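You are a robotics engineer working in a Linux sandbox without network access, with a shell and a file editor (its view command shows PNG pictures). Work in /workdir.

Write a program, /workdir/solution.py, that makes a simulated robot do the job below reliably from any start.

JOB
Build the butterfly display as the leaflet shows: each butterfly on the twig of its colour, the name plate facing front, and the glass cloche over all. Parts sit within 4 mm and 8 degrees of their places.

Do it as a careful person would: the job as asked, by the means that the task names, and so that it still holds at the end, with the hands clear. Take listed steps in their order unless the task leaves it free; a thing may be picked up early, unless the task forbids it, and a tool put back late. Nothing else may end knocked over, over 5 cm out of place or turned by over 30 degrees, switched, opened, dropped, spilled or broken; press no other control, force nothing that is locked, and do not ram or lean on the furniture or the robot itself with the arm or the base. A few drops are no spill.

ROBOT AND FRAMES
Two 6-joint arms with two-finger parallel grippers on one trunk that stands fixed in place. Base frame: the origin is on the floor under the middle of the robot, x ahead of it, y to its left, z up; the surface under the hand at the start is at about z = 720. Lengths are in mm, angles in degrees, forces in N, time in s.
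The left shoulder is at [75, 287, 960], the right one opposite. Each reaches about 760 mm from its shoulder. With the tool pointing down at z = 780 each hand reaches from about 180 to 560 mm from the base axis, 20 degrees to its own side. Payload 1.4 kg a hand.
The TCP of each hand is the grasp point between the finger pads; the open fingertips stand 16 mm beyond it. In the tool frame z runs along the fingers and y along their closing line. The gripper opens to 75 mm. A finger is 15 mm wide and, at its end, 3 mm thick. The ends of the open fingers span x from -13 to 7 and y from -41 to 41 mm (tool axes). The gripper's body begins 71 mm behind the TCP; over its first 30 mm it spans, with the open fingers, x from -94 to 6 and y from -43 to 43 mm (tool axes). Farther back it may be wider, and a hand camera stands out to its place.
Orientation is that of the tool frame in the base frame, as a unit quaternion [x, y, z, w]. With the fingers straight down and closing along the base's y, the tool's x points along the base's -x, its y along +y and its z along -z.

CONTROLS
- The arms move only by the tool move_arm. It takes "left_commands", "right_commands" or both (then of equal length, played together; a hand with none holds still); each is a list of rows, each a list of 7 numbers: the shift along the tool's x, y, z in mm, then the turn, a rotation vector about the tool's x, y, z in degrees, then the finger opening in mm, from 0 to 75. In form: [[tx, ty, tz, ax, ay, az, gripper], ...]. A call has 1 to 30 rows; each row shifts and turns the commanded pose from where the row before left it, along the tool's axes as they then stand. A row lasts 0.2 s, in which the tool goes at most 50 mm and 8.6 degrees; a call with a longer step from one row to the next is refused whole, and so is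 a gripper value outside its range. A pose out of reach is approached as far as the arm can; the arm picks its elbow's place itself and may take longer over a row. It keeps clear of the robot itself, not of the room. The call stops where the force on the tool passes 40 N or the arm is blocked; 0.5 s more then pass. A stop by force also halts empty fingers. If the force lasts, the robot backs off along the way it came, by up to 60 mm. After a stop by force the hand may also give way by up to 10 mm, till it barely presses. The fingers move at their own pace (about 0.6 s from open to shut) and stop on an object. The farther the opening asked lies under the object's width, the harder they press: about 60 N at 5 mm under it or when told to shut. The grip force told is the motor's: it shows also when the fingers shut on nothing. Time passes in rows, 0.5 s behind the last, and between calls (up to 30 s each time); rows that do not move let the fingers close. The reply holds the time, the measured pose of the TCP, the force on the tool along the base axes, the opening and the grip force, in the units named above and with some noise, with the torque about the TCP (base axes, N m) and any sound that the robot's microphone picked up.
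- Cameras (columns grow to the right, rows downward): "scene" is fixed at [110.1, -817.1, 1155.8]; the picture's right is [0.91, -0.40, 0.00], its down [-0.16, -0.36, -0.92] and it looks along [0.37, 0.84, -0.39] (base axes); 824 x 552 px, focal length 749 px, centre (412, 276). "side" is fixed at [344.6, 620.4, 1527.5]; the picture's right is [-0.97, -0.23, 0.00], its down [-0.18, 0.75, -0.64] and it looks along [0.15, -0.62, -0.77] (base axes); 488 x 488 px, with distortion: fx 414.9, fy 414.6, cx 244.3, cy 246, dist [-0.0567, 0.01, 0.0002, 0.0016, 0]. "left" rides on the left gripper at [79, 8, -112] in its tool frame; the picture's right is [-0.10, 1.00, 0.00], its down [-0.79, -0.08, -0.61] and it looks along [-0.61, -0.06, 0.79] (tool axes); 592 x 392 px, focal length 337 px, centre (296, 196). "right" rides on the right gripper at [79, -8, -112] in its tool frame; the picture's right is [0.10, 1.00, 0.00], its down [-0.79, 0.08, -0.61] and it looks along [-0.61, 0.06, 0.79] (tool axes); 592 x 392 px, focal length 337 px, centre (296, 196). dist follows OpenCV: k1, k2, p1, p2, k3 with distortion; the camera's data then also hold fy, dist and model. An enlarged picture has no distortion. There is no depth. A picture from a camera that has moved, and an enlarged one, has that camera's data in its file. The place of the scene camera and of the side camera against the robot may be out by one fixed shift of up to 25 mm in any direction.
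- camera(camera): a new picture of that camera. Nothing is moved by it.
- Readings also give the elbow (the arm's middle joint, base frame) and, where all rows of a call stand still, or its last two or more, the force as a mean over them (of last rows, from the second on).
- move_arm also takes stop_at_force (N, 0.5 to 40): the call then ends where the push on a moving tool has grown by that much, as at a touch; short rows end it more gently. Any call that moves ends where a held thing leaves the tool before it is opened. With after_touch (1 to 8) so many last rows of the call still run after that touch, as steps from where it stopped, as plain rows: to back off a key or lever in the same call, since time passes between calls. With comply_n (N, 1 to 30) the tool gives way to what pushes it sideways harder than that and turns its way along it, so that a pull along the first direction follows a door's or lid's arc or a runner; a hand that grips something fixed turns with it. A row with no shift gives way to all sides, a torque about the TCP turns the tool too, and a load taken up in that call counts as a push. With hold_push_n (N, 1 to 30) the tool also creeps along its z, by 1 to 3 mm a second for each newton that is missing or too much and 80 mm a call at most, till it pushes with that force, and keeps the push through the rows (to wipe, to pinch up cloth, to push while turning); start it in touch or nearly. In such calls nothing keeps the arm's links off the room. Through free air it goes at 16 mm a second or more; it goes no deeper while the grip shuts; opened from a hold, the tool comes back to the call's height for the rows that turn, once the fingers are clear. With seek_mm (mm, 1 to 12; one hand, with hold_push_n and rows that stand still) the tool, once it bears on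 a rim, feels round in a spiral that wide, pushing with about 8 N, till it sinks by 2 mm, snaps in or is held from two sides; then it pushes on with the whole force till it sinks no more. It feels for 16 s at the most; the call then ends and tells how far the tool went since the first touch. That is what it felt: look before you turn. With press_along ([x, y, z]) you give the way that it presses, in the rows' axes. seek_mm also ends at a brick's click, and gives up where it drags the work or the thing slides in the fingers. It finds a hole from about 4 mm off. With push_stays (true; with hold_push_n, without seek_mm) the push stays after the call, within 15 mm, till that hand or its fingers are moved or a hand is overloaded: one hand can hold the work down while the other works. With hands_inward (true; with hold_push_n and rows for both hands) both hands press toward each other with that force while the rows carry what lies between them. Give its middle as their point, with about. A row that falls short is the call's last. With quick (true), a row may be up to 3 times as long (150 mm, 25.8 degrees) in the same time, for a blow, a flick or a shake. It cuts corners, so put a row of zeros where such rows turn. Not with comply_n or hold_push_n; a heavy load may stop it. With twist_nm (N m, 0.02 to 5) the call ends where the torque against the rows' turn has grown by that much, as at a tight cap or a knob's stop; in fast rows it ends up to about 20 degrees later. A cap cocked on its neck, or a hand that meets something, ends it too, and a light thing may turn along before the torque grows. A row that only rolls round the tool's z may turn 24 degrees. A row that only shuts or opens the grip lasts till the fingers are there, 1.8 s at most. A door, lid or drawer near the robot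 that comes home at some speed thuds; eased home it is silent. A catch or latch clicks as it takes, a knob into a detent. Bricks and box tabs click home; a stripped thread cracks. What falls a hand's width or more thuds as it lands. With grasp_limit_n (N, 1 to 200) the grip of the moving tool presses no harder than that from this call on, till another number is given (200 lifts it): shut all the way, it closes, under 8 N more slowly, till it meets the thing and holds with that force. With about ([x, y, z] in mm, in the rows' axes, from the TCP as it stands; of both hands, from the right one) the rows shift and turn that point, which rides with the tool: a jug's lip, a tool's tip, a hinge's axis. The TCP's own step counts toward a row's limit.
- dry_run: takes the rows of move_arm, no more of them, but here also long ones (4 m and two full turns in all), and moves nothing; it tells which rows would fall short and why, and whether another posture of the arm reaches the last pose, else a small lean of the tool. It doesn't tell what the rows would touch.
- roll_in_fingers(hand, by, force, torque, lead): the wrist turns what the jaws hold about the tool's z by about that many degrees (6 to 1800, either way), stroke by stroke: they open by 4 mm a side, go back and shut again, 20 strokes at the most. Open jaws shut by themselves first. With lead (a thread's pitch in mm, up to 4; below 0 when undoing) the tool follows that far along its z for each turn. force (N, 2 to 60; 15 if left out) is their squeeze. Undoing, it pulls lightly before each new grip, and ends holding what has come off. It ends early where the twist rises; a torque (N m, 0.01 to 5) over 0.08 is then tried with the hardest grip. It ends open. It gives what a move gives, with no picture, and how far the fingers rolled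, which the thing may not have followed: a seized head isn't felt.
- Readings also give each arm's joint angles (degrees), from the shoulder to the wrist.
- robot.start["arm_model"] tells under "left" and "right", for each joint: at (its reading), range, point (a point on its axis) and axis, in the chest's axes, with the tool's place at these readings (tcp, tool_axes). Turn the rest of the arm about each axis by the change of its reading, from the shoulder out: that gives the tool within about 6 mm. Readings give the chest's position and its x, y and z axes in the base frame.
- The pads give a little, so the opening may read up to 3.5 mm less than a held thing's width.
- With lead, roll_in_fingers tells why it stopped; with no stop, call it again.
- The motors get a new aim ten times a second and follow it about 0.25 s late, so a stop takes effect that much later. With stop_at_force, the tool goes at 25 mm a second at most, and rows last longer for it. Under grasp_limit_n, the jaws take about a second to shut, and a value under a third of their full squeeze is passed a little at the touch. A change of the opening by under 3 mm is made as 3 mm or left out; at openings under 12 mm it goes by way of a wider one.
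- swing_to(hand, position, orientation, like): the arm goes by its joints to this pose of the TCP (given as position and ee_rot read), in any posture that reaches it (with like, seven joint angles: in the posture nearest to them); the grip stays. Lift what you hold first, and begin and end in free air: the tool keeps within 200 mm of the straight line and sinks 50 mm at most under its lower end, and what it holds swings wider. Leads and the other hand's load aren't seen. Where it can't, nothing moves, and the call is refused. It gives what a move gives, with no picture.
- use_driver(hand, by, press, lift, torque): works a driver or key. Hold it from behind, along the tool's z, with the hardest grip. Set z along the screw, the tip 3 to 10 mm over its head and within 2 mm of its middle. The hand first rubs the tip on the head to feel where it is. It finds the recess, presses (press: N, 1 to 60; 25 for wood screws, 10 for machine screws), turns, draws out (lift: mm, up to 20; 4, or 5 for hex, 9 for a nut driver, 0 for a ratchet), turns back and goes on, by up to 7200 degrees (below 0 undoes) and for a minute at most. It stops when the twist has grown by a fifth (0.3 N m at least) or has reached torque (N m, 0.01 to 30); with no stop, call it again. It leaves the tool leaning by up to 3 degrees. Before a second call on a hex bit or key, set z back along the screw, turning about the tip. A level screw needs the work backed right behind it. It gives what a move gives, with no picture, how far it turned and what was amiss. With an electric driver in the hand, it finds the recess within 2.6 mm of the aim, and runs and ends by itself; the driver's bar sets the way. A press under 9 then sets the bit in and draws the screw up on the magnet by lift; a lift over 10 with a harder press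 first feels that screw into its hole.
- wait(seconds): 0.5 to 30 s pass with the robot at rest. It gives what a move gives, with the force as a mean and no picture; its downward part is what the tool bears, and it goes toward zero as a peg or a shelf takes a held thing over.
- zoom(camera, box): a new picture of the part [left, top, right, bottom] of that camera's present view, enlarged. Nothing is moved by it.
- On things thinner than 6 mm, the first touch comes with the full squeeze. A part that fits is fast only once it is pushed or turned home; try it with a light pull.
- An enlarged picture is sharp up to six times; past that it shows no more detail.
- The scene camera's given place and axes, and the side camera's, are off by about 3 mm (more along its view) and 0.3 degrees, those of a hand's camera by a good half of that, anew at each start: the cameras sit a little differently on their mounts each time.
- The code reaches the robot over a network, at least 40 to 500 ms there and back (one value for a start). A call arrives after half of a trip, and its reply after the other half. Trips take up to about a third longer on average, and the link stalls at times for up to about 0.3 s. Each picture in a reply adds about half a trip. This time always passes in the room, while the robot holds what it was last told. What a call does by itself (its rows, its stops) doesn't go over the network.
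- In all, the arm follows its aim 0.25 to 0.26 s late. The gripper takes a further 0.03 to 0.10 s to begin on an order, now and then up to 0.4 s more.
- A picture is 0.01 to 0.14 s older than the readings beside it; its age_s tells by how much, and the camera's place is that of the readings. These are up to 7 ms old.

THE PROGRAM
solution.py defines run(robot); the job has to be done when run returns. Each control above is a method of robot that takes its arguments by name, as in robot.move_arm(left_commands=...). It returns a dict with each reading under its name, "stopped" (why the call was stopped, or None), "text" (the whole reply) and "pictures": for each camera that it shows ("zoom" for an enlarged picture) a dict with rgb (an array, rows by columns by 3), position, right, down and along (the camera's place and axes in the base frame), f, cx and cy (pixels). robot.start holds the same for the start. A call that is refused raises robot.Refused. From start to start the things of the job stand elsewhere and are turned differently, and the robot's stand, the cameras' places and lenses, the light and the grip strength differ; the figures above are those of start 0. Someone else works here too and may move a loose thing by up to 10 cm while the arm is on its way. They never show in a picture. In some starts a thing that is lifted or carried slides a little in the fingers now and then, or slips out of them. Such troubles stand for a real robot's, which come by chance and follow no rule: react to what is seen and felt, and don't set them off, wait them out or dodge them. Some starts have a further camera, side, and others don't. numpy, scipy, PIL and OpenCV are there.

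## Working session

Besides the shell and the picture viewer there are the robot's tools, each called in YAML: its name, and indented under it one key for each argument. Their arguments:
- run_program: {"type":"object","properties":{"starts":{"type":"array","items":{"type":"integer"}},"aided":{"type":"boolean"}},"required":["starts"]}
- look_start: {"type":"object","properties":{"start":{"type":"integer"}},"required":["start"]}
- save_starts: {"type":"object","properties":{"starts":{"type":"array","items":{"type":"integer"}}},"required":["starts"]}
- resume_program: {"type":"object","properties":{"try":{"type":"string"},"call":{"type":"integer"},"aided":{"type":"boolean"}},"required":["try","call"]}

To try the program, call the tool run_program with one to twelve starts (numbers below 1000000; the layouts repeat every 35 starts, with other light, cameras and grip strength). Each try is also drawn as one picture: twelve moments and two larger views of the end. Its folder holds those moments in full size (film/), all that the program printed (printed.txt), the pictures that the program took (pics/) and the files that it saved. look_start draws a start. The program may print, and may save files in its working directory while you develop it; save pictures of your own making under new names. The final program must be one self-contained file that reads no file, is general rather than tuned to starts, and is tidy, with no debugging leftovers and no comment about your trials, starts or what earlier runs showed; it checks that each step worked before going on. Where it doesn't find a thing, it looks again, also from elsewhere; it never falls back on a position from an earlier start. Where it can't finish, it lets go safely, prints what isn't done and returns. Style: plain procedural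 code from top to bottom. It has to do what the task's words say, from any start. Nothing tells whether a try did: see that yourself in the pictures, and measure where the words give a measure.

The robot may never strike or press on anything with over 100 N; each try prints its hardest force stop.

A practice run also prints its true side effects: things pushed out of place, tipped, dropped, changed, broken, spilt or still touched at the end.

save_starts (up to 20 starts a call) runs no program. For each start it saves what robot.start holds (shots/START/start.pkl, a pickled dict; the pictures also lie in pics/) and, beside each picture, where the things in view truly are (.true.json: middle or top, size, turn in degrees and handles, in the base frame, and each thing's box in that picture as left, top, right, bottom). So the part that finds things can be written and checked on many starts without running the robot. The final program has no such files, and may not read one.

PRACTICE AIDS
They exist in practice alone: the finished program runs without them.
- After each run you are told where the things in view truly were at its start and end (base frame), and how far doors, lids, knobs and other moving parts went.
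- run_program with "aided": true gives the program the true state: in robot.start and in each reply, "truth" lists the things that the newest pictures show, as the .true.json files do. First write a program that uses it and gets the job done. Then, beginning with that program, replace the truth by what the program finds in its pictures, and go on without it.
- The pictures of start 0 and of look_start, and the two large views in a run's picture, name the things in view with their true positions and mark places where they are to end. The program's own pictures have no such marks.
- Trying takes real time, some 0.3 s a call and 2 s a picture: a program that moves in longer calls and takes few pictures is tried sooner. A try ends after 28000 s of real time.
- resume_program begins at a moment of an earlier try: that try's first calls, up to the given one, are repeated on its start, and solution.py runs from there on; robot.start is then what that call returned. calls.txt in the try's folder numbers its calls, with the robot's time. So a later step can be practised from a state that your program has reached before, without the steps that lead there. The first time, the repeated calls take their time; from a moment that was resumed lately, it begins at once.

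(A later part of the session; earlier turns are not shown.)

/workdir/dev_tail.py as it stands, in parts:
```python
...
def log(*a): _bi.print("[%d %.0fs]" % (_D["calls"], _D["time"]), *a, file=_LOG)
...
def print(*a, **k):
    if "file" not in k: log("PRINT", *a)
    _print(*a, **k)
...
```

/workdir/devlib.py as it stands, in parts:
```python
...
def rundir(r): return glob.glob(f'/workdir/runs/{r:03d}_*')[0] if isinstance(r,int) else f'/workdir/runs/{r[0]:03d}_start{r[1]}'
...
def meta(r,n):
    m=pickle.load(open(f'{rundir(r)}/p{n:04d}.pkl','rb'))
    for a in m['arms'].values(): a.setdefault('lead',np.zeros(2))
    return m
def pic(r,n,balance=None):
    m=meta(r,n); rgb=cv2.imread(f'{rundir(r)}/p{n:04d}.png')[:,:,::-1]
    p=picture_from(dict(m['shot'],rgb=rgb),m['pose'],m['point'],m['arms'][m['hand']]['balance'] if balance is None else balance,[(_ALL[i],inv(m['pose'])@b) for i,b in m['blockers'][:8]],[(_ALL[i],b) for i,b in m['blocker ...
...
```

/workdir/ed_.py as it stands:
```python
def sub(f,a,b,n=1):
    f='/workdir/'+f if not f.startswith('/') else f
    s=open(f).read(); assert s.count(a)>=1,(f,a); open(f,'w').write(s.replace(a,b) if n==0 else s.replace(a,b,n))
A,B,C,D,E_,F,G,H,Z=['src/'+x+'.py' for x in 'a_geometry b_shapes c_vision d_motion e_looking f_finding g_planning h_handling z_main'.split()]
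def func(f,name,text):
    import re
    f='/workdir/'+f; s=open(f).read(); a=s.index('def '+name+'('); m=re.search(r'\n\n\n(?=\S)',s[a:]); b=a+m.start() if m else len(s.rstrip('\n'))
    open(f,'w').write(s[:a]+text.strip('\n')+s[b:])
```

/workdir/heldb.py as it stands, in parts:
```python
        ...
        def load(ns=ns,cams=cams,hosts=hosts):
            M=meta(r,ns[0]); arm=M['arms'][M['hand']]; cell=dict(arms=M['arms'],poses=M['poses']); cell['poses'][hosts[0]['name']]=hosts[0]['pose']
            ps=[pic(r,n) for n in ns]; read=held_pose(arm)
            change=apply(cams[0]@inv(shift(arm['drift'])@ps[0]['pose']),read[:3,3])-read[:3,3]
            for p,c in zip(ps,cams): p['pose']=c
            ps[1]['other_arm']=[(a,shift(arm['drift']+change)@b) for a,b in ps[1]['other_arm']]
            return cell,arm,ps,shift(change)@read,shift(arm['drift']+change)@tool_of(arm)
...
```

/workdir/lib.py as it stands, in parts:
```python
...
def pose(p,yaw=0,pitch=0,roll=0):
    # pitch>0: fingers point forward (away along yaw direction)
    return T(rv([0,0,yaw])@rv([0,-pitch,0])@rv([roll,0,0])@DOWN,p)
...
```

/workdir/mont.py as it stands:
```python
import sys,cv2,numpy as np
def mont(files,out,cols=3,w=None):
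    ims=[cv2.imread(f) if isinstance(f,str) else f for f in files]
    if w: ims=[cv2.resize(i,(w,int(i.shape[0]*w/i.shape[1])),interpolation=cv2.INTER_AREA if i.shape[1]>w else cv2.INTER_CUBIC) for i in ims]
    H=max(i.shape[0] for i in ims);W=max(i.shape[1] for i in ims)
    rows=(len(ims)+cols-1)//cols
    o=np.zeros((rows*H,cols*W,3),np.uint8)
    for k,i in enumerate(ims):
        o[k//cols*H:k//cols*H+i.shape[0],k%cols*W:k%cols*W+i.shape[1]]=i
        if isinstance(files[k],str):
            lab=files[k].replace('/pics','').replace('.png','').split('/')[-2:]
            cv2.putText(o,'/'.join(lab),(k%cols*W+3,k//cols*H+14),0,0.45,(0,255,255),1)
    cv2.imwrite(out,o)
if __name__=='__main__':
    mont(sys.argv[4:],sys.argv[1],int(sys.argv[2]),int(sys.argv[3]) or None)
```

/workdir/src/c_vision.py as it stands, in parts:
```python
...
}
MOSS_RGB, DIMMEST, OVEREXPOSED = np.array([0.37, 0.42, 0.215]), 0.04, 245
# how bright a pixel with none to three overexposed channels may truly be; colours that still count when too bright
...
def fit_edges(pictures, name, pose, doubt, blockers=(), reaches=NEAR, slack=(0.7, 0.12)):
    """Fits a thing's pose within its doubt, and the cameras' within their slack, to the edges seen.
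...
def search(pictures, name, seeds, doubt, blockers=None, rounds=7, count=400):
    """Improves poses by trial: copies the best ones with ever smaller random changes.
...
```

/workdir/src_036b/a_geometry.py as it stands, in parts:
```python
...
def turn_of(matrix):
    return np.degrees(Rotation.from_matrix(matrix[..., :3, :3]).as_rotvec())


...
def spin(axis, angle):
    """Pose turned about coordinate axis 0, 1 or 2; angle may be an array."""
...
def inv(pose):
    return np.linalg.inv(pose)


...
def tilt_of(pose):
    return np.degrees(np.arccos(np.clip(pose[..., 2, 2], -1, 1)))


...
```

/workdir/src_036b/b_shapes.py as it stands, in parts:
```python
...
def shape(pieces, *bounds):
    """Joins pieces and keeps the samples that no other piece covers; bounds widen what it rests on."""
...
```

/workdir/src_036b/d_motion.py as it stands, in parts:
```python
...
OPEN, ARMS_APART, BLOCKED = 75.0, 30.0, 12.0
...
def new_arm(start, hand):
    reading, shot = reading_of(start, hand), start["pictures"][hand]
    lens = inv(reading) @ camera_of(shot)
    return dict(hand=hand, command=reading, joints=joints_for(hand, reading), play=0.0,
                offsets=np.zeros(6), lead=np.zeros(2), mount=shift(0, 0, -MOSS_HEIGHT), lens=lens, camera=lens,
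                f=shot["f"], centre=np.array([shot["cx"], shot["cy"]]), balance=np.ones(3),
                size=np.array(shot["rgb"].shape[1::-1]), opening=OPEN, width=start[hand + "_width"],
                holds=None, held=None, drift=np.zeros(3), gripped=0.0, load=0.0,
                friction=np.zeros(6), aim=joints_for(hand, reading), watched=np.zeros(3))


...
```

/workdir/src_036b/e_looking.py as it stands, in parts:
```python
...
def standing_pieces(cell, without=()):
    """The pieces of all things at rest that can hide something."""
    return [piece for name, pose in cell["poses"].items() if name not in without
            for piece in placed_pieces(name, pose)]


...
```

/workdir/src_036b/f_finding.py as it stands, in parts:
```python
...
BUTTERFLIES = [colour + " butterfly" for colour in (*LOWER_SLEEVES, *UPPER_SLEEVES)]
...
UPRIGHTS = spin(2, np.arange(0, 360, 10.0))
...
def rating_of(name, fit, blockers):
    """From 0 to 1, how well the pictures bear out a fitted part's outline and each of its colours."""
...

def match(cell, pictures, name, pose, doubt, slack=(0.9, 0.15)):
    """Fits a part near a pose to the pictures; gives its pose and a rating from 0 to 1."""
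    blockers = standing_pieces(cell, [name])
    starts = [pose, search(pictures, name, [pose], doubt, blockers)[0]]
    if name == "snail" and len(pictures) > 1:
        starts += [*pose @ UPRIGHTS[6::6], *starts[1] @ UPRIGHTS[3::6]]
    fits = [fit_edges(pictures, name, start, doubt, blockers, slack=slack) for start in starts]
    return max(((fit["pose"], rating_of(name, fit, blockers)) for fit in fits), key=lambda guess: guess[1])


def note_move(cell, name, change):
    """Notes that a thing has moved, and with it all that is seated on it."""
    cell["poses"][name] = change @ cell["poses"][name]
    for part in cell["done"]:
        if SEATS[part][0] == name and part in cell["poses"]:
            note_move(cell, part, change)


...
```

save_starts:
  starts: [210,211,212,213,214,215,216,217,218,219,220,221,222,223,224,230,231,232,233,234]

```text
shots/210: start.pkl, pics/000_scene.true.json, pics/000_right.true.json, pics/000_left.true.json, pics/000_side.true.json
shots/211: start.pkl, pics/000_scene.true.json, pics/000_right.true.json, pics/000_left.true.json, pics/000_side.true.json
shots/212: start.pkl, pics/000_scene.true.json, pics/000_right.true.json, pics/000_left.true.json, pics/000_side.true.json
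shots/213: start.pkl, pics/000_scene.true.json, pics/000_right.true.json, pics/000_left.true.json, pics/000_side.true.json
shots/214: start.pkl, pics/000_scene.true.json, pics/000_right.true.json, pics/000_left.true.json, pics/000_side.true.json
shots/215: start.pkl, pics/000_scene.true.json, pics/000_right.true.json, pics/000_left.true.json, pics/000_side.true.json
shots/216: start.pkl, pics/000_scene.true.json, pics/000_right.true.json, pics/000_left.true.json, pics/000_side.true.json
shots/217: start.pkl, pics/000_scene.true.json, pics/000_right.true.json, pics/000_left.true.json, pics/000_side.true.json
shots/218: start.pkl, pics/000_scene.true.json, pics/000_right.true.json, pics/000_left.true.json, pics/000_side.true.json
shots/219: start.pkl, pics/000_scene.true.json, pics/000_right.true.json, pics/000_left.true.json, pics/000_side.true.json
shots/220: start.pkl, pics/000_scene.true.json, pics/000_right.true.json, pics/000_left.true.json, pics/000_side.true.json
shots/221: start.pkl, pics/000_scene.true.json, pics/000_right.true.json, pics/000_left.true.json, pics/000_side.true.json
shots/222: start.pkl, pics/000_scene.true.json, pics/000_right.true.json, pics/000_left.true.json, pics/000_side.true.json
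shots/223: start.pkl, pics/000_scene.true.json, pics/000_right.true.json, pics/000_left.true.json, pics/000_side.true.json
shots/224: start.pkl, pics/000_scene.true.json, pics/000_right.true.json, pics/000_left.true.json, pics/000_side.true.json
shots/230: start.pkl, pics/000_scene.true.json, pics/000_right.true.json, pics/000_left.true.json, pics/000_side.true.json
shots/231: start.pkl, pics/000_scene.true.json, pics/000_right.true.json, pics/000_left.true.json, pics/000_side.true.json
shots/232: start.pkl, pics/000_scene.true.json, pics/000_right.true.json, pics/000_left.true.json, pics/000_side.true.json
shots/233: start.pkl, pics/000_scene.true.json, pics/000_right.true.json, pics/000_left.true.json, pics/000_side.true.json
shots/234: start.pkl, pics/000_scene.true.json, pics/000_right.true.json, pics/000_left.true.json, pics/000_side.true.json
```

save_starts:
  starts: [250,251,252,253,254,255,256,257,258,259,260,261,262,263,264,265,266,267,268,269]

```text
shots/250: start.pkl, pics/000_scene.true.json, pics/000_right.true.json, pics/000_left.true.json, pics/000_side.true.json
shots/251: start.pkl, pics/000_scene.true.json, pics/000_right.true.json, pics/000_left.true.json, pics/000_side.true.json
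shots/252: start.pkl, pics/000_scene.true.json, pics/000_right.true.json, pics/000_left.true.json, pics/000_side.true.json
shots/253: start.pkl, pics/000_scene.true.json, pics/000_right.true.json, pics/000_left.true.json, pics/000_side.true.json
shots/254: start.pkl, pics/000_scene.true.json, pics/000_right.true.json, pics/000_left.true.json, pics/000_side.true.json
shots/255: start.pkl, pics/000_scene.true.json, pics/000_right.true.json, pics/000_left.true.json, pics/000_side.true.json
shots/256: start.pkl, pics/000_scene.true.json, pics/000_right.true.json, pics/000_left.true.json, pics/000_side.true.json
shots/257: start.pkl, pics/000_scene.true.json, pics/000_right.true.json, pics/000_left.true.json, pics/000_side.true.json
shots/258: start.pkl, pics/000_scene.true.json, pics/000_right.true.json, pics/000_left.true.json, pics/000_side.true.json
shots/259: start.pkl, pics/000_scene.true.json, pics/000_right.true.json, pics/000_left.true.json, pics/000_side.true.json
shots/260: start.pkl, pics/000_scene.true.json, pics/000_right.true.json, pics/000_left.true.json, pics/000_side.true.json
shots/261: start.pkl, pics/000_scene.true.json, pics/000_right.true.json, pics/000_left.true.json, pics/000_side.true.json
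shots/262: start.pkl, pics/000_scene.true.json, pics/000_right.true.json, pics/000_left.true.json, pics/000_side.true.json
shots/263: start.pkl, pics/000_scene.true.json, pics/000_right.true.json, pics/000_left.true.json, pics/000_side.true.json
shots/264: start.pkl, pics/000_scene.true.json, pics/000_right.true.json, pics/000_left.true.json, pics/000_side.true.json
shots/265: start.pkl, pics/000_scene.true.json, pics/000_right.true.json, pics/000_left.true.json, pics/000_side.true.json
shots/266: start.pkl, pics/000_scene.true.json, pics/000_right.true.json, pics/000_left.true.json, pics/000_side.true.json
shots/267: start.pkl, pics/000_scene.true.json, pics/000_right.true.json, pics/000_left.true.json, pics/000_side.true.json
shots/268: start.pkl, pics/000_scene.true.json, pics/000_right.true.json, pics/000_left.true.json, pics/000_side.true.json
shots/269: start.pkl, pics/000_scene.true.json, pics/000_right.true.json, pics/000_left.true.json, pics/000_side.true.json
```

```bash
cd /workdir && cat > lights.py <<'E'
import cv2,glob,json,sys,numpy as np
ns=sorted(int(d.split('/')[1]) for d in glob.glob('shots/*'))
ns=[n for n in ns if int(sys.argv[1])<=n<=int(sys.argv[2])]
T=[]
for n in ns:
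    I=cv2.imread(f'shots/{n}/pics/000_scene.png'); th=json.load(open(f'shots/{n}/pics/000_scene.true.json'))['things']
    b=np.array([t['box'] for t in th if any(k in t['name'] for k in('butterfly','base','branch','snail','cone','toad','plate'))])
    cx,cy=(b[:,0].min()+b[:,2].max())/2,(b[:,1].min()+b[:,3].max())/2
    J=cv2.getRectSubPix(I,(360,270),(cx,cy-10)); J=cv2.resize(J,(200,150),interpolation=cv2.INTER_AREA)
    cv2.putText(J,str(n),(2,14),0,.5,(0,0,0),3); cv2.putText(J,str(n),(2,14),0,.5,(0,255,255),1); T.append(J)
while len(T)%10: T.append(T[0]*0)
cv2.imwrite('v/a.png',np.vstack([np.hstack(T[i:i+10]) for i in range(0,len(T),10)]))
E
python3 lights.py 100 300
```

```text
Traceback (most recent call last):
  File "/workdir/lights.py", line 7, in <module>
    b=np.array([t['box'] for t in th if any(k in t['name'] for k in('butterfly','base','branch','snail','cone','toad','plate'))])
                ~^^^^^^^
KeyError: 'box'
```

View /workdir/v/a.png

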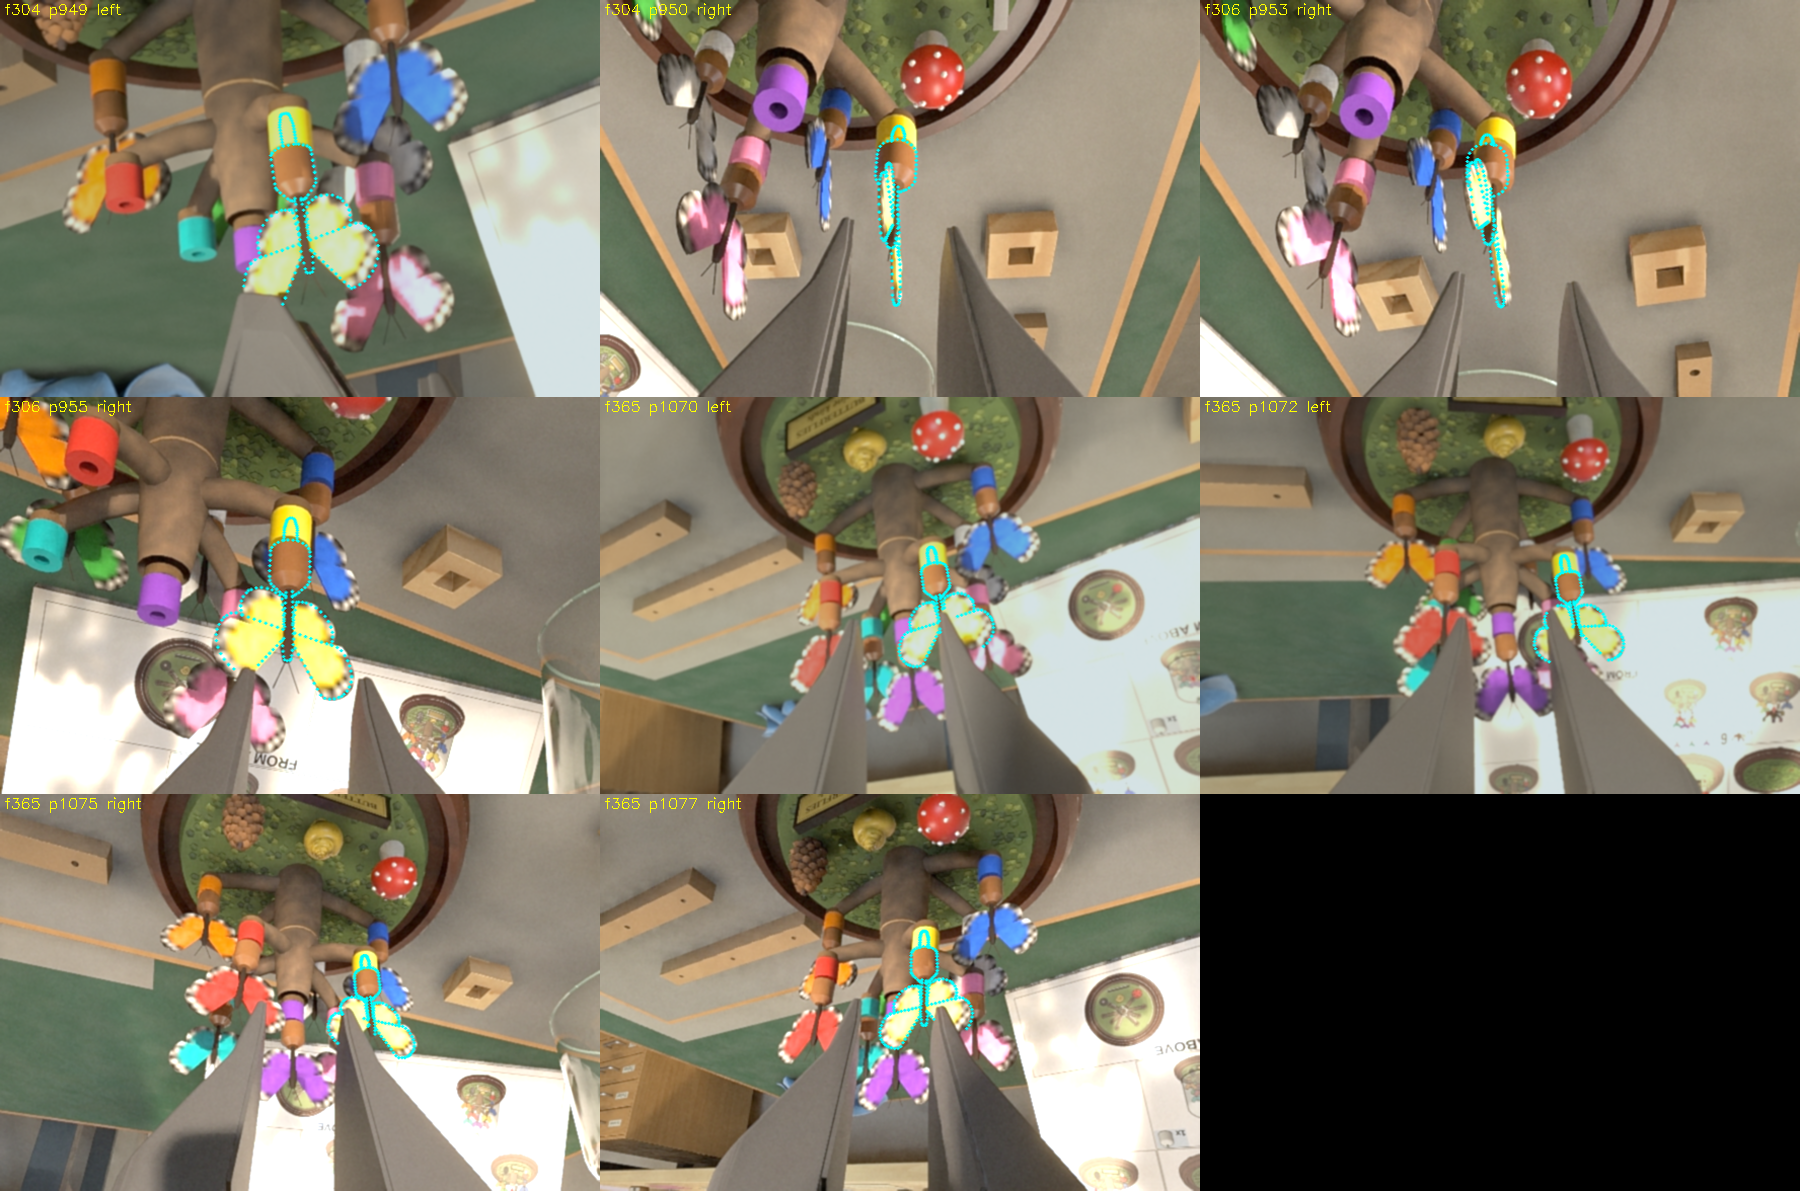

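```bash
cd /workdir && python3 -c "
import json;print(json.load(open('shots/175/pics/000_scene.true.json'))['things'][0])" && K=$(python3 -c "
import json;print([k for k in json.load(open('shots/175/pics/000_scene.true.json'))['things'][0] if 'box' in k or 'pix' in k][0])") && sed -i "s/t\['box'\]/t['$K']/" lights.py && python3 lights.py 100 300 && echo ok
```

```text
{'name': 'round cloche base', 'centre': [496.0, -50.0, 747.0], 'size': [200.0, 200.0, 37.0], 'yaw': -90.0, 'tilt': 0, 'foot_top_z': [729.0, 766.0], 'box': [345, 262, 482, 332]}Traceback (most recent call last):
  File "/workdir/lights.py", line 7, in <module>
    b=np.array([t['box'] for t in th if any(k in t['name'] for k in('butterfly','base','branch','snail','cone','toad','plate'))])
                ~^^^^^^^
KeyError: 'box'
```

```bash
cd /workdir && sed -i "s/for t in th if any/for t in th if 'box' in t and any/" lights.py && python3 lights.py 100 300 && echo ok
```

```text
ok
```

View /workdir/v/a.png

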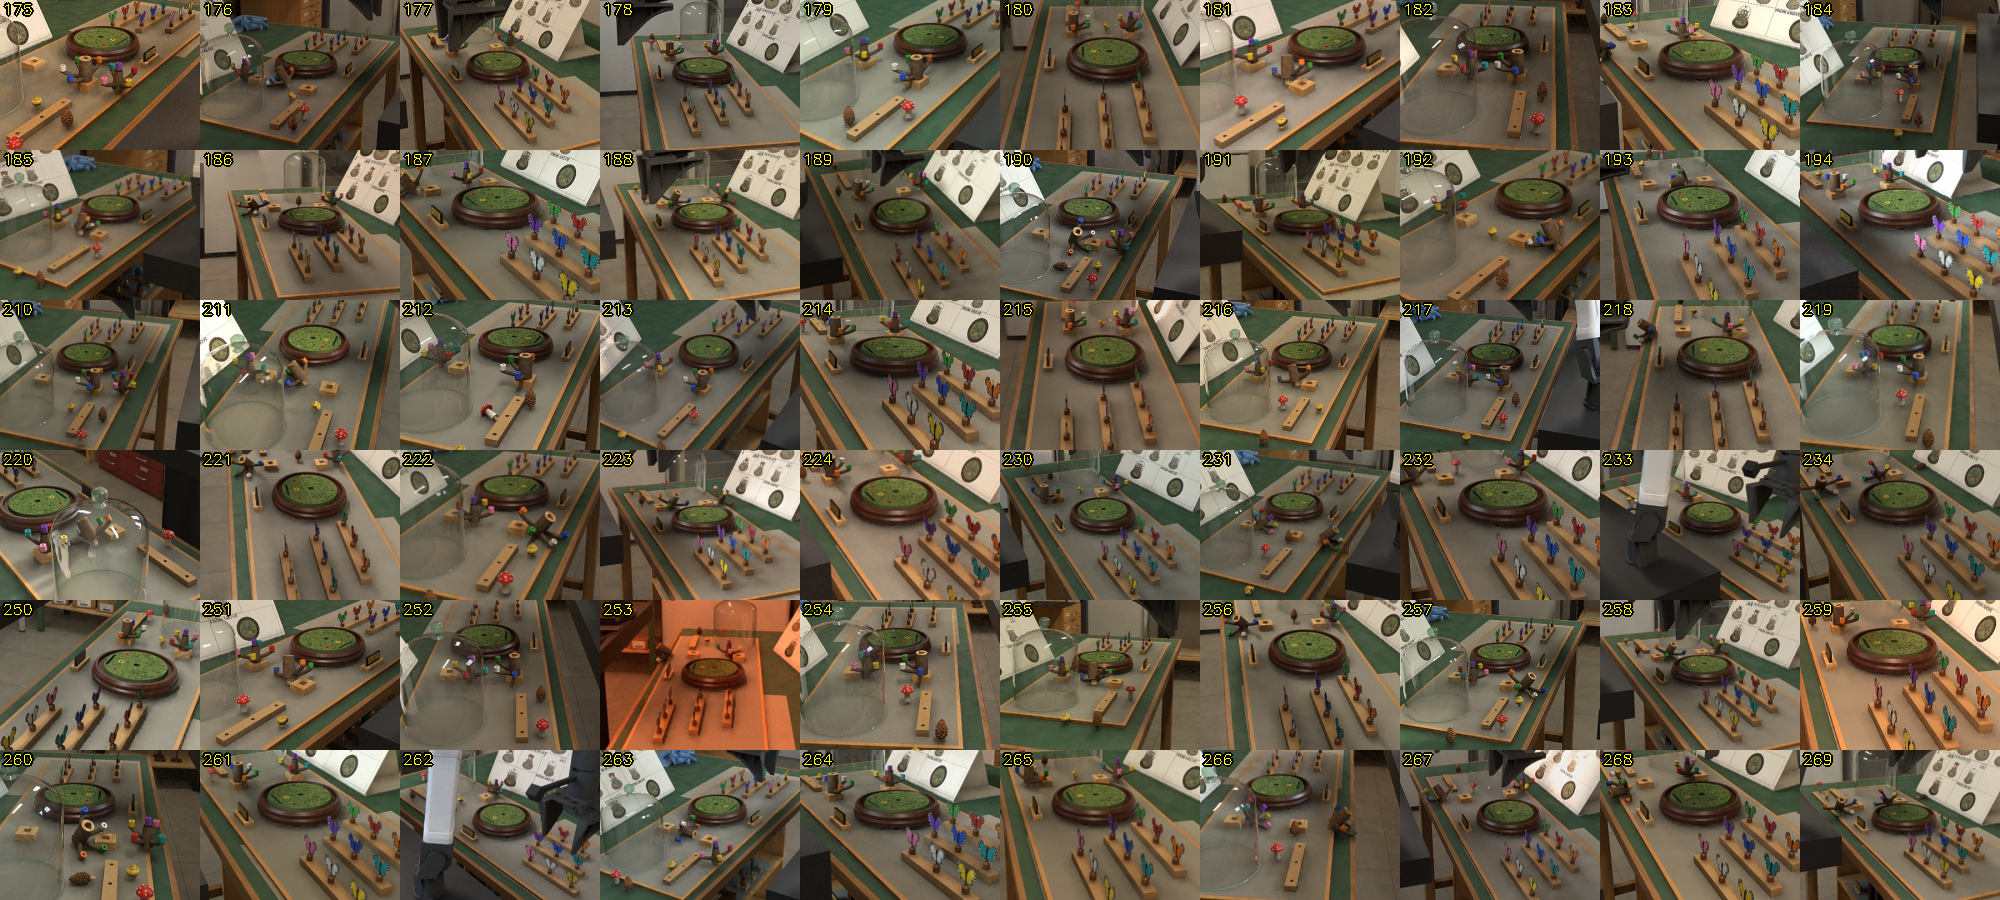

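```bash
cd /workdir && cat > lights2.py <<'E'
import cv2,sys,numpy as np
R=[]
for n in sys.argv[1:]:
    T=[cv2.resize(cv2.imread(f'shots/{n}/pics/000_{c}.png'),(330,220),interpolation=cv2.INTER_AREA) for c in('scene','left','right')]
    J=np.hstack(T); cv2.putText(J,str(n),(2,14),0,.5,(0,0,0),3); cv2.putText(J,str(n),(2,14),0,.5,(0,255,255),1); R.append(J)
if len(R)%2: R.append(R[0]*0)
cv2.imwrite('v/a.png',np.vstack([np.hstack(R[i:i+2]) for i in range(0,len(R),2)]))
E
python3 lights2.py 253 259 194 211 220 267 181 175
```

```text
(no output)
```

View /workdir/v/a.png

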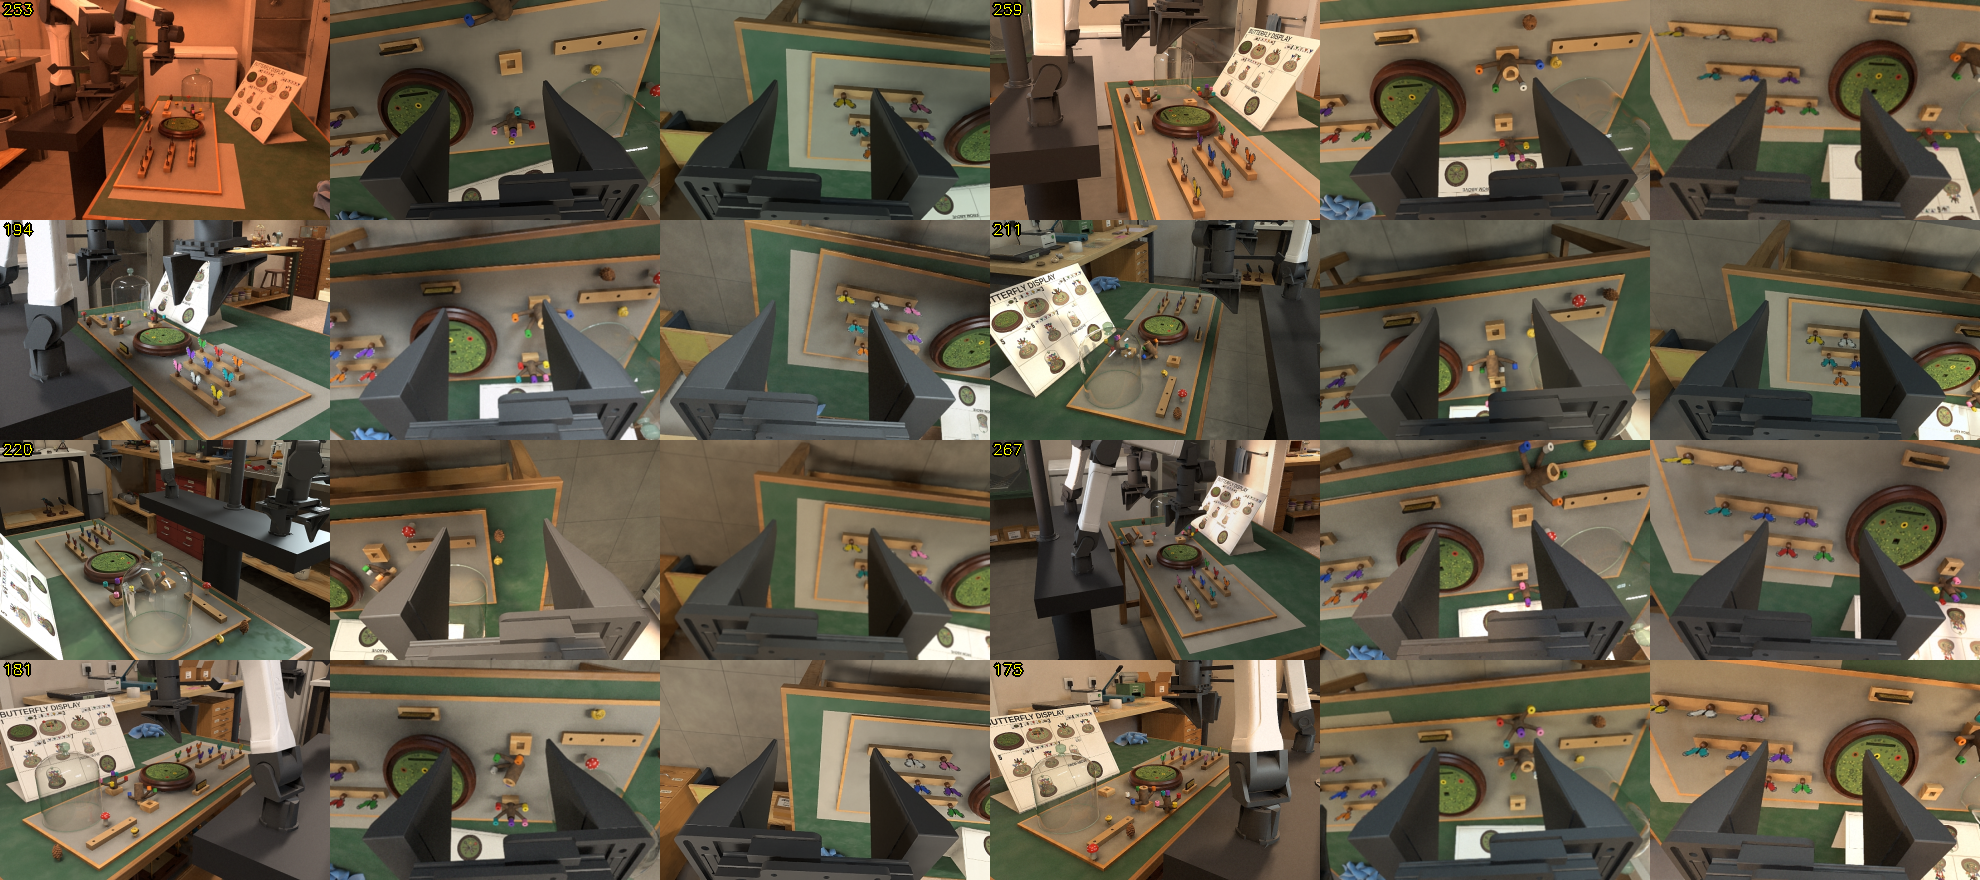

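```bash
cd /workdir && cat > lights3.py <<'E'
import cv2,sys,numpy as np,glob,os
np.set_printoptions(precision=2,suppress=True)
for cams in (['scene'],['side'],['left','right']):
    V=[];N=[]
    for d in glob.glob('shots/*'):
        for c in cams:
            f=f'{d}/pics/000_{c}.png'
            if os.path.exists(f):
                m=cv2.imread(f).reshape(-1,3).mean(axis=0)[::-1]; V.append((m[0]/m[1],m[2]/m[1],m[1]/255)); N.append(d[6:]+c[0])
    V=np.array(V); print(cams,len(V))
    for k,t in enumerate(('r/g','b/g','g')):
        o=np.argsort(V[:,k]); print('  ',t,np.percentile(V[:,k],[5,50,95]),[(N[i],round(float(V[i,k]),2)) for i in (*o[:3],*o[-3:])])
E
python3 lights3.py
```

```text
['scene'] 85
   r/g [1.03 1.09 1.16] [('17s', 0.97), ('179s', 0.99), ('219s', 1.02), ('7s', 1.18), ('259s', 1.24), ('253s', 1.8)]
   b/g [0.76 0.83 0.88] [('253s', 0.56), ('191s', 0.72), ('7s', 0.74), ('262s', 0.9), ('8s', 0.9), ('17s', 0.91)]
   g [0.29 0.33 0.41] [('18s', 0.27), ('22s', 0.28), ('180s', 0.28), ('175s', 0.42), ('259s', 0.42), ('183s', 0.44)]
['side'] 85
   r/g [1.01 1.08 1.13] [('193s', 0.99), ('217s', 1.0), ('261s', 1.0), ('265s', 1.14), ('251s', 1.19), ('180s', 1.33)]
   b/g [0.77 0.82 0.87] [('180s', 0.73), ('23s', 0.74), ('192s', 0.76), ('181s', 0.88), ('193s', 0.9), ('217s', 0.9)]
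   g [0.29 0.34 0.4 ] [('213s', 0.26), ('17s', 0.27), ('21s', 0.28), ('183s', 0.41), ('15s', 0.42), ('250s', 0.45)]
['left', 'right'] 170
   r/g [1.01 1.09 1.16] [('210l', 0.96), ('253r', 0.97), ('212l', 0.99), ('0r', 1.18), ('6r', 1.21), ('176r', 1.21)]
   b/g [0.76 0.81 0.87] [('188r', 0.73), ('255r', 0.74), ('176r', 0.75), ('214r', 0.89), ('263l', 0.9), ('217l', 0.9)]
   g [0.27 0.33 0.39] [('260l', 0.24), ('184r', 0.25), ('188r', 0.25), ('175r', 0.41), ('2r', 0.44), ('224r', 0.45)]
```

```bash
cd /workdir && cat > lights4.py <<'E'
import cv2,sys,numpy as np,glob,os,json
np.set_printoptions(precision=2,suppress=True)
R=[]
for d in glob.glob('shots/*'):
    for c in ('left','right'):
        I=cv2.imread(f'{d}/pics/000_{c}.png')[:,:,::-1].astype('f4')/255
        b=[t['box'] for t in json.load(open(f'{d}/pics/000_{c}.true.json'))['things'] if 'base' in t['name'] and 'box' in t]
        if not b: continue
        b=np.maximum(b[0],0); P=I[b[1]:b[3],b[0]:b[2]].reshape(-1,1,3)
        if not len(P): continue
        H=cv2.cvtColor(P,cv2.COLOR_RGB2HSV)[:,0]; k=(np.abs(H[:,0]-78)<25)&(H[:,1]>0.42)
        if k.sum()<1500: continue
        m=np.median(P[k,0],axis=0); g=m*np.array([.36,.33,.27])/I.reshape(-1,3).mean(axis=0)
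        R.append(cv2.cvtColor(np.float32([[m,g]]),cv2.COLOR_RGB2HSV)[0].ravel())
R=np.array(R); print(len(R)); print(np.percentile(R,[0,5,50,95,100],axis=0))
E
python3 lights4.py
```

```text
154
[[63.46  0.44  0.22 69.95  0.46  0.26]
 [66.83  0.45  0.27 72.14  0.46  0.28]
 [75.27  0.49  0.37 75.1   0.49  0.38]
 [85.8   0.52  0.49 77.81  0.51  0.46]
 [87.91  0.55  0.6  79.47  0.52  0.57]]
```

```bash
cd /workdir && export OMP_NUM_THREADS=1 && cat > e1.py <<'E'
from ed_ import *
sub(C,'MOSS_RGB, DIMMEST, OVEREXPOSED = np.array([0.37, 0.42, 0.215]), 0.04, 245','''MOSS_RGB, ROOM_RGB = np.array([0.37, 0.42, 0.215]), np.array([0.39, 0.36, 0.295])
DIMMEST, OVEREXPOSED = 0.04, 245''')
sub(D,'''f=shot["f"], centre=np.array([shot["cx"], shot["cy"]]), balance=np.ones(3),
                size=np.array(shot["rgb"].shape[1::-1]), opening=OPEN, width=start[hand + "_width"],''',
'''f=shot["f"], centre=np.array([shot["cx"], shot["cy"]]), size=np.array(shot["rgb"].shape[1::-1]),
                balance=255 * ROOM_RGB / shot["rgb"].mean(axis=(0, 1)), opening=OPEN, width=start[hand + "_width"],''')
func(F,'match','''
def match(cell, pictures, name, pose, doubt, slack=(0.9, 0.15)):
    """Fits a part near a pose to the pictures; gives its pose and a rating from 0 to 1."""
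    def best_from(poses):
        fits = [fit_edges(pictures, name, start, doubt, blockers, slack=slack) for start in poses]
        return max(((fit["pose"], rating_of(name, fit, blockers)) for fit in fits), key=lambda guess: guess[1])

    blockers = standing_pieces(cell, [name])
    starts = [pose, search(pictures, name, [pose], doubt, blockers)[0]]
    if name == "snail" and len(pictures) > 1:
        starts += [*pose @ UPRIGHTS[6::6], *starts[1] @ UPRIGHTS[3::6]]
    best = best_from(starts)
    if name in BUTTERFLIES and len(pictures) > 1 and pose[2, 3] > 10 and best[1] < 0.68:
        turned = best_from(pose @ spin(2, np.array([-48, -32, -16, 16, 32, 48])))
        return turned if turned[1] > best[1] + 0.06 else best
    return best
''')
E
python3 e1.py; cat > yawb.py <<'E'
import re
from devlib import *
import functools
n=0
for a in sys.argv[1:]:
    r=tuple(map(int,a.split('/'))); f=rundir(r)+'/log.txt'
    L=pickle.load(open(rundir(r)+'/log.pkl','rb')); cp=functools.lru_cache(16)(lambda n:pic(r,n))
    for l in open(f):
        p=re.search(r'match #(\d+) \[(.*?)\] (\w+ butterfly) \[.* r([\d.]+) s([\d.]+)',l)
        if not p: continue
        k=int(p.group(1)); name=p.group(3); call,ns,bodies,cams=L['fits'][k]; pose=bodies[0]['pose']
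        if len(ns)<2 or pose[2,3]<10 or float(p.group(4))>0.68 or float(p.group(5))<0.3 or tilt_of(pose)>15: continue
        P=[dict(cp(n),pose=c) for n,c in zip(ns,cams)]; n+=1
        q,x=match(dict(poses=meta(r,max(ns))['poses']),P,name,pose,(1.5,3),(0.5,0.08))
        if abs(turn_of(inv(pose)@q)[2])>3.5: print(r,k,name,len(P),p.group(4),'%.2f'%x,turn_of(pose).round(),turn_of(q).round(),flush=True)
print(n)
E
python3 yawb.py 36/151 36/142 36/148 35/121 35/123 34/70 33/79 33/86 33/87 33/89 33/90 33/93 & python3 yawb.py 36/152 36/157 36/161 35/106 35/110 35/115 34/73 34/88 34/74 34/77 34/83 35/74; wait
```

```text
(36, 151) 306 yellow butterfly 2 0.47 0.68 [-2. -2. -2.] [-2.  1.  2.]
(36, 148) 264 green butterfly 4 0.39 0.51 [-3. -0.  3.] [-4.  1.  8.]
(35, 123) 275 yellow butterfly 2 0.54 0.75 [-2. -1.  3.] [-2. -1. 41.]
(34, 88) 225 orange butterfly 2 0.67 0.74 [-0. -1. -8.] [-0. -1.  5.]
(34, 88) 396 green butterfly 4 0.48 0.54 [-2. -1.  1.] [-4. -7.  5.]
(34, 83) 244 purple butterfly 2 0.65 0.68 [-1. -0.  2.] [-1. -0.  7.]
103
116
```

```bash
cd /workdir && for s in 142 148; do grep -E "is_seated pink" runs/036_start$s/log.txt | cut -c1-150; done; cat src/g_planning.py
```

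```text
[560 886s] is_seated pink butterfly False [-118.3 -264.7 -108.5    0.9    1.5    0.2] (0.0s)
[565 896s] is_seated pink butterfly False [-118.9 -264.1 -108.9    0.9    1.2    0.1] (0.0s)
[600 942s] is_seated pink butterfly True [-0.2  0.3  0.7 -1.6 -1.   3.7] (0.0s)
[782 1205s] is_seated pink butterfly True [-0.7 -0.4  0.7 -3.4  1.2  4.1] (0.0s)
[566 906s] is_seated pink butterfly False [-115.3 -266.8 -105.    -0.2    1.2    0.9] (0.0s)
[570 916s] is_seated pink butterfly False [-117.  -264.3 -105.    -0.1    1.6    1.2] (0.0s)
[611 964s] is_seated pink butterfly True [-0.4  0.4  0.3 -0.2  0.2  1.5] (0.0s)
[775 1198s] is_seated pink butterfly True [ 0.4 -0.8  1.4  2.1 -4.8 -2.4] (0.0s)


# ---------------------------------------------------------------- planning

def grips_for(*holds):
    """Ways to hold a part, from (point, width, fingertips' reach past it, cost, headings, pitches)."""
    rows = np.array([(*point, width, bite, cost + abs(pitch) / 15, yaw, pitch)
                     for point, width, bite, cost, headings, pitches in holds
                     for yaw in headings for pitch in pitches], float)
    width, bite, cost, yaw, pitch = rows[:, 3:].T
    return dict(tools=shift(rows[:, :3]) @ pointing(yaw, pitch) @ shift(np.outer(bite - 16, UP)),
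                widths=width, costs=cost)


def sleeve_holds(sleeves):
    return [((*polar(radius, angle), top - 5), 12.2, 3, 6 * (radius > 0), range(0, 360, 15), range(-135, 136, 15))
            for radius, angle, top in sleeves.values()]


AROUND, LEANS, FINE_LEANS = range(0, 360, 10), range(-130, 131, 10), range(-130, 131, 5)
GRIPS = {
    "fir cone": grips_for(((0, 0, 23), 20.6, 5, 0, AROUND, LEANS),
                          ((0, 0, 17), 20, 4, 3, AROUND, [*range(-150, -89, 5), *range(90, 151, 5)])),
    "toadstool": grips_for(((0, 0, 33), 25, 5, 0, AROUND, LEANS),
                           ((0, 0, 17), 12.5, 3, 0, AROUND, [*range(-170, -89, 10), *range(90, 181, 10)])),
    "snail": grips_for(((0, 0, 20), 22, 6, 0, AROUND, LEANS), ((0, 0, 20), 22, 4, 3, AROUND, LEANS)),
    "name plate": grips_for(((0, 0, 22), 5, 5, 0, (90, -90), FINE_LEANS),
                            ((0, 0, 20), 56, -1, 8, (0, 180), FINE_LEANS),
                            ((0, 0, 20), 56, -4, 9, (0, 180), FINE_LEANS)),
    "lower branch": grips_for(((0, 0, 52), 27, 8, 0, AROUND, LEANS), *sleeve_holds(LOWER_SLEEVES)),
    "upper branch": grips_for(((0, 0, 47), 19, 5, 2, AROUND, LEANS), *sleeve_holds(UPPER_SLEEVES)),
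    "cloche": grips_for(((0, 0, 202), 26, 11, 0, AROUND, range(-90, 91, 5))),
    **dict.fromkeys(BUTTERFLIES, grips_for(*[
        ((0, 0, height), 12, bite, cost + extra, headings, FINE_LEANS)
        for height, bite, cost in ((17, 2, 0), (18.5, 2, 1), (18, 0, 2))
        for headings, extra in (((90, -90), 0), ((79, 101, -79, -101), 1.5))],
        *[((0, 0, height), 12, bite, 6, (0, 12, -12, 180, 168, -168), FINE_LEANS) for height, bite in ((18, 2), (14, 0))])),
}
# what each part sits on, where on that, and how deep it goes in
SEATS = {
    **{name: ("base", shift(*at, -8.7), 8.7) for name, at in RINGS.items()},
    "name plate": ("base", shift(SLOT_X, 0, -9), 9),
    "lower branch": ("base", shift(TRUNK_X, 0, -13.3), 13.3),
    "upper branch": ("lower branch", shift(0, 0, 50.2), 13.8),
    **{colour + " butterfly": (host, shift(*polar(radius, angle), top - 12), 12)
       for host, sleeves in (("lower branch", LOWER_SLEEVES), ("upper branch", UPPER_SLEEVES))
       for colour, (radius, angle, top) in sleeves.items()},
    "cloche": ("base", shift(0, 0, -8.3), 7),
}
ROUND = (*RINGS, "cloche")
LYING_TILT = {"lower branch": 35, "upper branch": 0, "fir cone": 90, "snail": 90, "toadstool": 76}
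# the holders on the tray that take each part, and the steps in degrees in which it fits them
SOCKETS = {"name plate": (HOLDERS["name plate"], 180),
           **dict.fromkeys(STANDS, (shift([(*at, -32) for at in STANDS.values()]), 90)),
           **{name: (HOLDERS[name], 20) for name in BUTTERFLIES}}
BACK_OFF, LIFT, CLOCHE_LIFT, SPARE_OPENING = 45.0, 35.0, 200.0, 14.0
TIGHTEST, NEVER = -2.5, -999.0


def seat_of(cell, name):
    host, place, _ = SEATS[name]
    return cell["poses"][host] @ place


def true_seat(cell, name):
    """A part's seat with each branch in the middle of its play."""
    host, place, _ = SEATS[name]
    return (true_seat(cell, host) if host in STANDS else cell["poses"][host]) @ place


def yaws_of(cell, name):
    """By how much a part is turned in its seat, and by how much against the base."""
    return turn_of(inv(np.array([seat_of(cell, name), true_seat(cell, name)])) @ cell["poses"][name])[:, 2]


def reach_merits(cell, name, pose, tools):
    """For each hand and grip, 0 or less: how far the joints stay from their limits at this pose."""
    tools = pose @ tools
    above = np.flatnonzero((tools[:, 2, :3] @ HAND_CORNERS.T).min(axis=1) + tools[:, 2, 3] > TABLE)
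    lift = shift(0, 0, CLOCHE_LIFT if name == "cloche" else LIFT)
    stages = np.array([tools[above], tools[above] @ shift(0, 0, -BACK_OFF), lift @ tools[above]])
    merits = np.full((2, len(tools)), NEVER)
    for side, hand in enumerate(HANDS):
        room = joint_room(rough_joints(cell["arms"][hand], stages)).min(axis=0)
        merits[side, above] = np.where(room > 1, np.minimum(room, 12) - 12, NEVER)
    return merits


def fits_hand(name, tool, width):
    """Whether the shut hand touches a part only with its pads."""
    own = apply(inv(tool), SHAPES[name]["cloud"])
    return all(depth_in(piece, own - place[:3, 3]).max() < -0.1 for piece, place in hand_pieces(width + 2))


def gap_at(arm, tool, width, cloud):
    """The least gap round the shut hand at a pose, and round the open hand on its way there."""
    gap = 6.0
    for back, spare in ((0, 0), (0, SPARE_OPENING), (BACK_OFF / 3, SPARE_OPENING), (BACK_OFF, SPARE_OPENING)):
        if gap > TIGHTEST:
            joints = motor_joints(arm, tool @ shift(0, 0, -back))
            if joint_room(joints) < 0:
                return NEVER
            pieces = arm_pieces(arm, joints, width + spare)
            gap = min(gap, clearance(pieces if spare else pieces[:8], cloud, 6))
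    return gap


def rocked(pose, yaws, tilts, yaw_cost):
    """A butterfly's pose turned on its pin and tipped toward the robot, each with its cost."""
    return [(shift(pose[:3, 3]) @ shift(0, 0, 10) @ spin(1, -tilt) @ shift(0, 0, -10) @ frame(pose[:3, :3])
             @ spin(2, yaw), yaw_cost * abs(yaw) + 1.5 * tilt) for yaw in yaws for tilt in tilts]


def starts_for(name, pose):
    """The poses that the grip may be aimed at, each with its cost."""
    return rocked(pose, (0,), (0, 4), 0) if name in BUTTERFLIES and tilt_of(pose) < 15 else [(pose, 0)]


def ends_for(name, seat):
    """The poses in which a part may go into its seat, each with its cost."""
    if name in BUTTERFLIES:
        return rocked(seat, (0, -3, 3), (0, 2), 2.5)
    return [(pose, 0) for pose in (seat @ UPRIGHTS if name in ROUND else [seat])]


def free_spots(cloud, radius):
    """Up to eight points of the tray, well apart, with more than this radius free round them."""
    spots, found = sheet((-150, -420, 0), (270, 0, 0), (0, 840, 0), 15), []
    free = cKDTree(cloud[:2, (cloud[2] < 180) & (cloud[2] > TRAY + 1)].T).query(spots[:, :2])[0]
    while len(found) < 8 and free.max() > radius:
        found.append(spots[free.argmax()])
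        free[norm(spots - found[-1]) < 90] = 0
    return found


def stopovers(cell, name, pose, cloud):
    """Where a part can be set down to be gripped anew: free holders and free places on the tray."""
    others = np.array([middle_of(other, place)[:2] for other, place in cell["poses"].items() if other != name])
    holders, step = SOCKETS.get(name, ((), 360))
    found = [place @ spin(2, yaw) for place in holders if norm(others - place[:2, 3]).min() > 40
             for yaw in range(0, 360, step)]
    attitudes = [frame(pose[:3, :3])] if name not in HOLDERS or tilt_of(pose) > 45 else []
    attitudes += [spin(1, LYING_TILT[name])] if name in LYING_TILT else []
    for spot in free_spots(cloud, SHAPES[name]["radius"] + 3):
        for attitude, yaw in itertools.product(attitudes, range(0, 360, 20)):
            placed = shift(spot) @ spin(2, yaw) @ attitude @ shift(-SHAPES[name]["middle"])
            found.append(shift(0, 0, -height_over_floor(name, placed)) @ placed)
    return [(pose, 0) for pose in found]


def best_chain(merits, stages):
    """The best (from pose, to pose, grip) moves through stages of poses, with their merit."""
    totals, choices = np.zeros(len(stages[0])), []
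    for here, there in zip(stages, stages[1:]):
        held = totals[:, None] + merits[here]
        placed = held.max(axis=0) + merits[there]
        grips, totals = placed.argmax(axis=1), placed.max(axis=1)
        choices.append((here, there, held[:, grips].argmax(axis=0), grips))
    index, chain = totals.argmax(), []
    for here, there, origins, grips in choices[::-1]:
        chain.insert(0, (here[origins[index]], there[index], grips[index]))
        index = origins[index]
    return totals.max(), chain


def plan(cell, name, regrip=False):
    """The next move of a part: into its seat, or to a stopover if no one grip will do; None if there is none.

    The more often the part has been tried, the more chance has a say in the grip.
    """
    holder, tries = holder_of(cell, name), cell["tries"][name]
    cloud = obstacles(cell, cell["arms"]["left"], [name], shove=2 * max(tries - 4, 0))
    tools, widths, costs = (GRIPS[name][key] for key in ("tools", "widths", "costs"))
    costs = costs + RANDOM.uniform(0, 6 * max(tries - 1, 0), len(costs))
    if holder:
        tools, widths, costs = np.r_[[inv(holder["held"])], tools], np.r_[holder["width"], widths], np.r_[0, costs]
    now = held_pose(holder) if holder else cell["poses"][name]
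    now = shift(0, 0, max(-height_over_floor(name, now), 0)) @ now
    poses, merits, checked = [], np.zeros((0, 2 * len(tools)), np.float32), set()

    def add(options):
        nonlocal merits
        poses.extend(pose for pose, _ in options)
        rows = [(reach_merits(cell, name, pose, tools) - cost - costs / 2).ravel() for pose, cost in options]
        merits = np.vstack([merits, *rows], dtype=np.float32)
        return np.arange(len(poses) - len(options), len(poses))

    def check(row, column):
        side, grip = divmod(column, len(tools))
        checked.add((row, column))
        if not (holder and grip == 0) and not fits_hand(name, tools[grip], widths[grip]):
            merits[:, [grip, grip + len(tools)]] = NEVER
            return False
        gap = gap_at(cell["arms"][HANDS[side]], poses[row] @ tools[grip], widths[grip], cloud)
        merits[row, column] += 1 - 0.4 * (6 - gap) ** 2 + 8 * min(gap, 0) if gap > TIGHTEST else NEVER
        return gap > TIGHTEST

    def solve(stages):
        for effort in range(2500):
            merit, chain = best_chain(merits, stages)
            fresh = [(row, grip) for *rows, grip in chain for row in rows if (row, grip) not in checked]
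            if merit < NEVER / 2 or not fresh:
                return merit - 20 * len(chain), chain
            if all(check(row, grip) for row, grip in fresh):
                for row, grip in fresh:
                    merits[row, grip] += effort / 100
        return NEVER, []

    starts, ends = add(starts_for(name, now)), add(ends_for(name, seat_of(cell, name)))
    if holder:
        column = HANDS.index(holder["hand"]) * len(tools)
        merits[:, len(tools) - column] = merits[starts] = NEVER
        merits[0, column] = 0
        checked.add((0, column))
    merit, chain = (NEVER, []) if regrip else solve([starts, ends])
    if merit < -55 and not (merit > NEVER / 2 and (holder or name in HOLDERS)):
        stops = add(stopovers(cell, name, now, cloud))
        if holder:
            merits[stops, len(tools) - column] = NEVER
        for count in (1, 2):
            if len(stops) and merit < -55 - 45 * (count - 1):
                merit, chain = max((merit, chain), solve([starts] + [stops] * count + [ends]))
        if holder and len(stops) and merit < NEVER / 2:
            merit, chain = solve([starts, stops])
    if merit < NEVER / 2:
        return None
    start, end, column = chain[0]
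    side, grip = divmod(column, len(tools))
    return dict(hand=HANDS[side], tool=tools[grip], width=widths[grip], aim=inv(now) @ poses[start],
                end=poses[end], final=end in ends, merit=merit)
```

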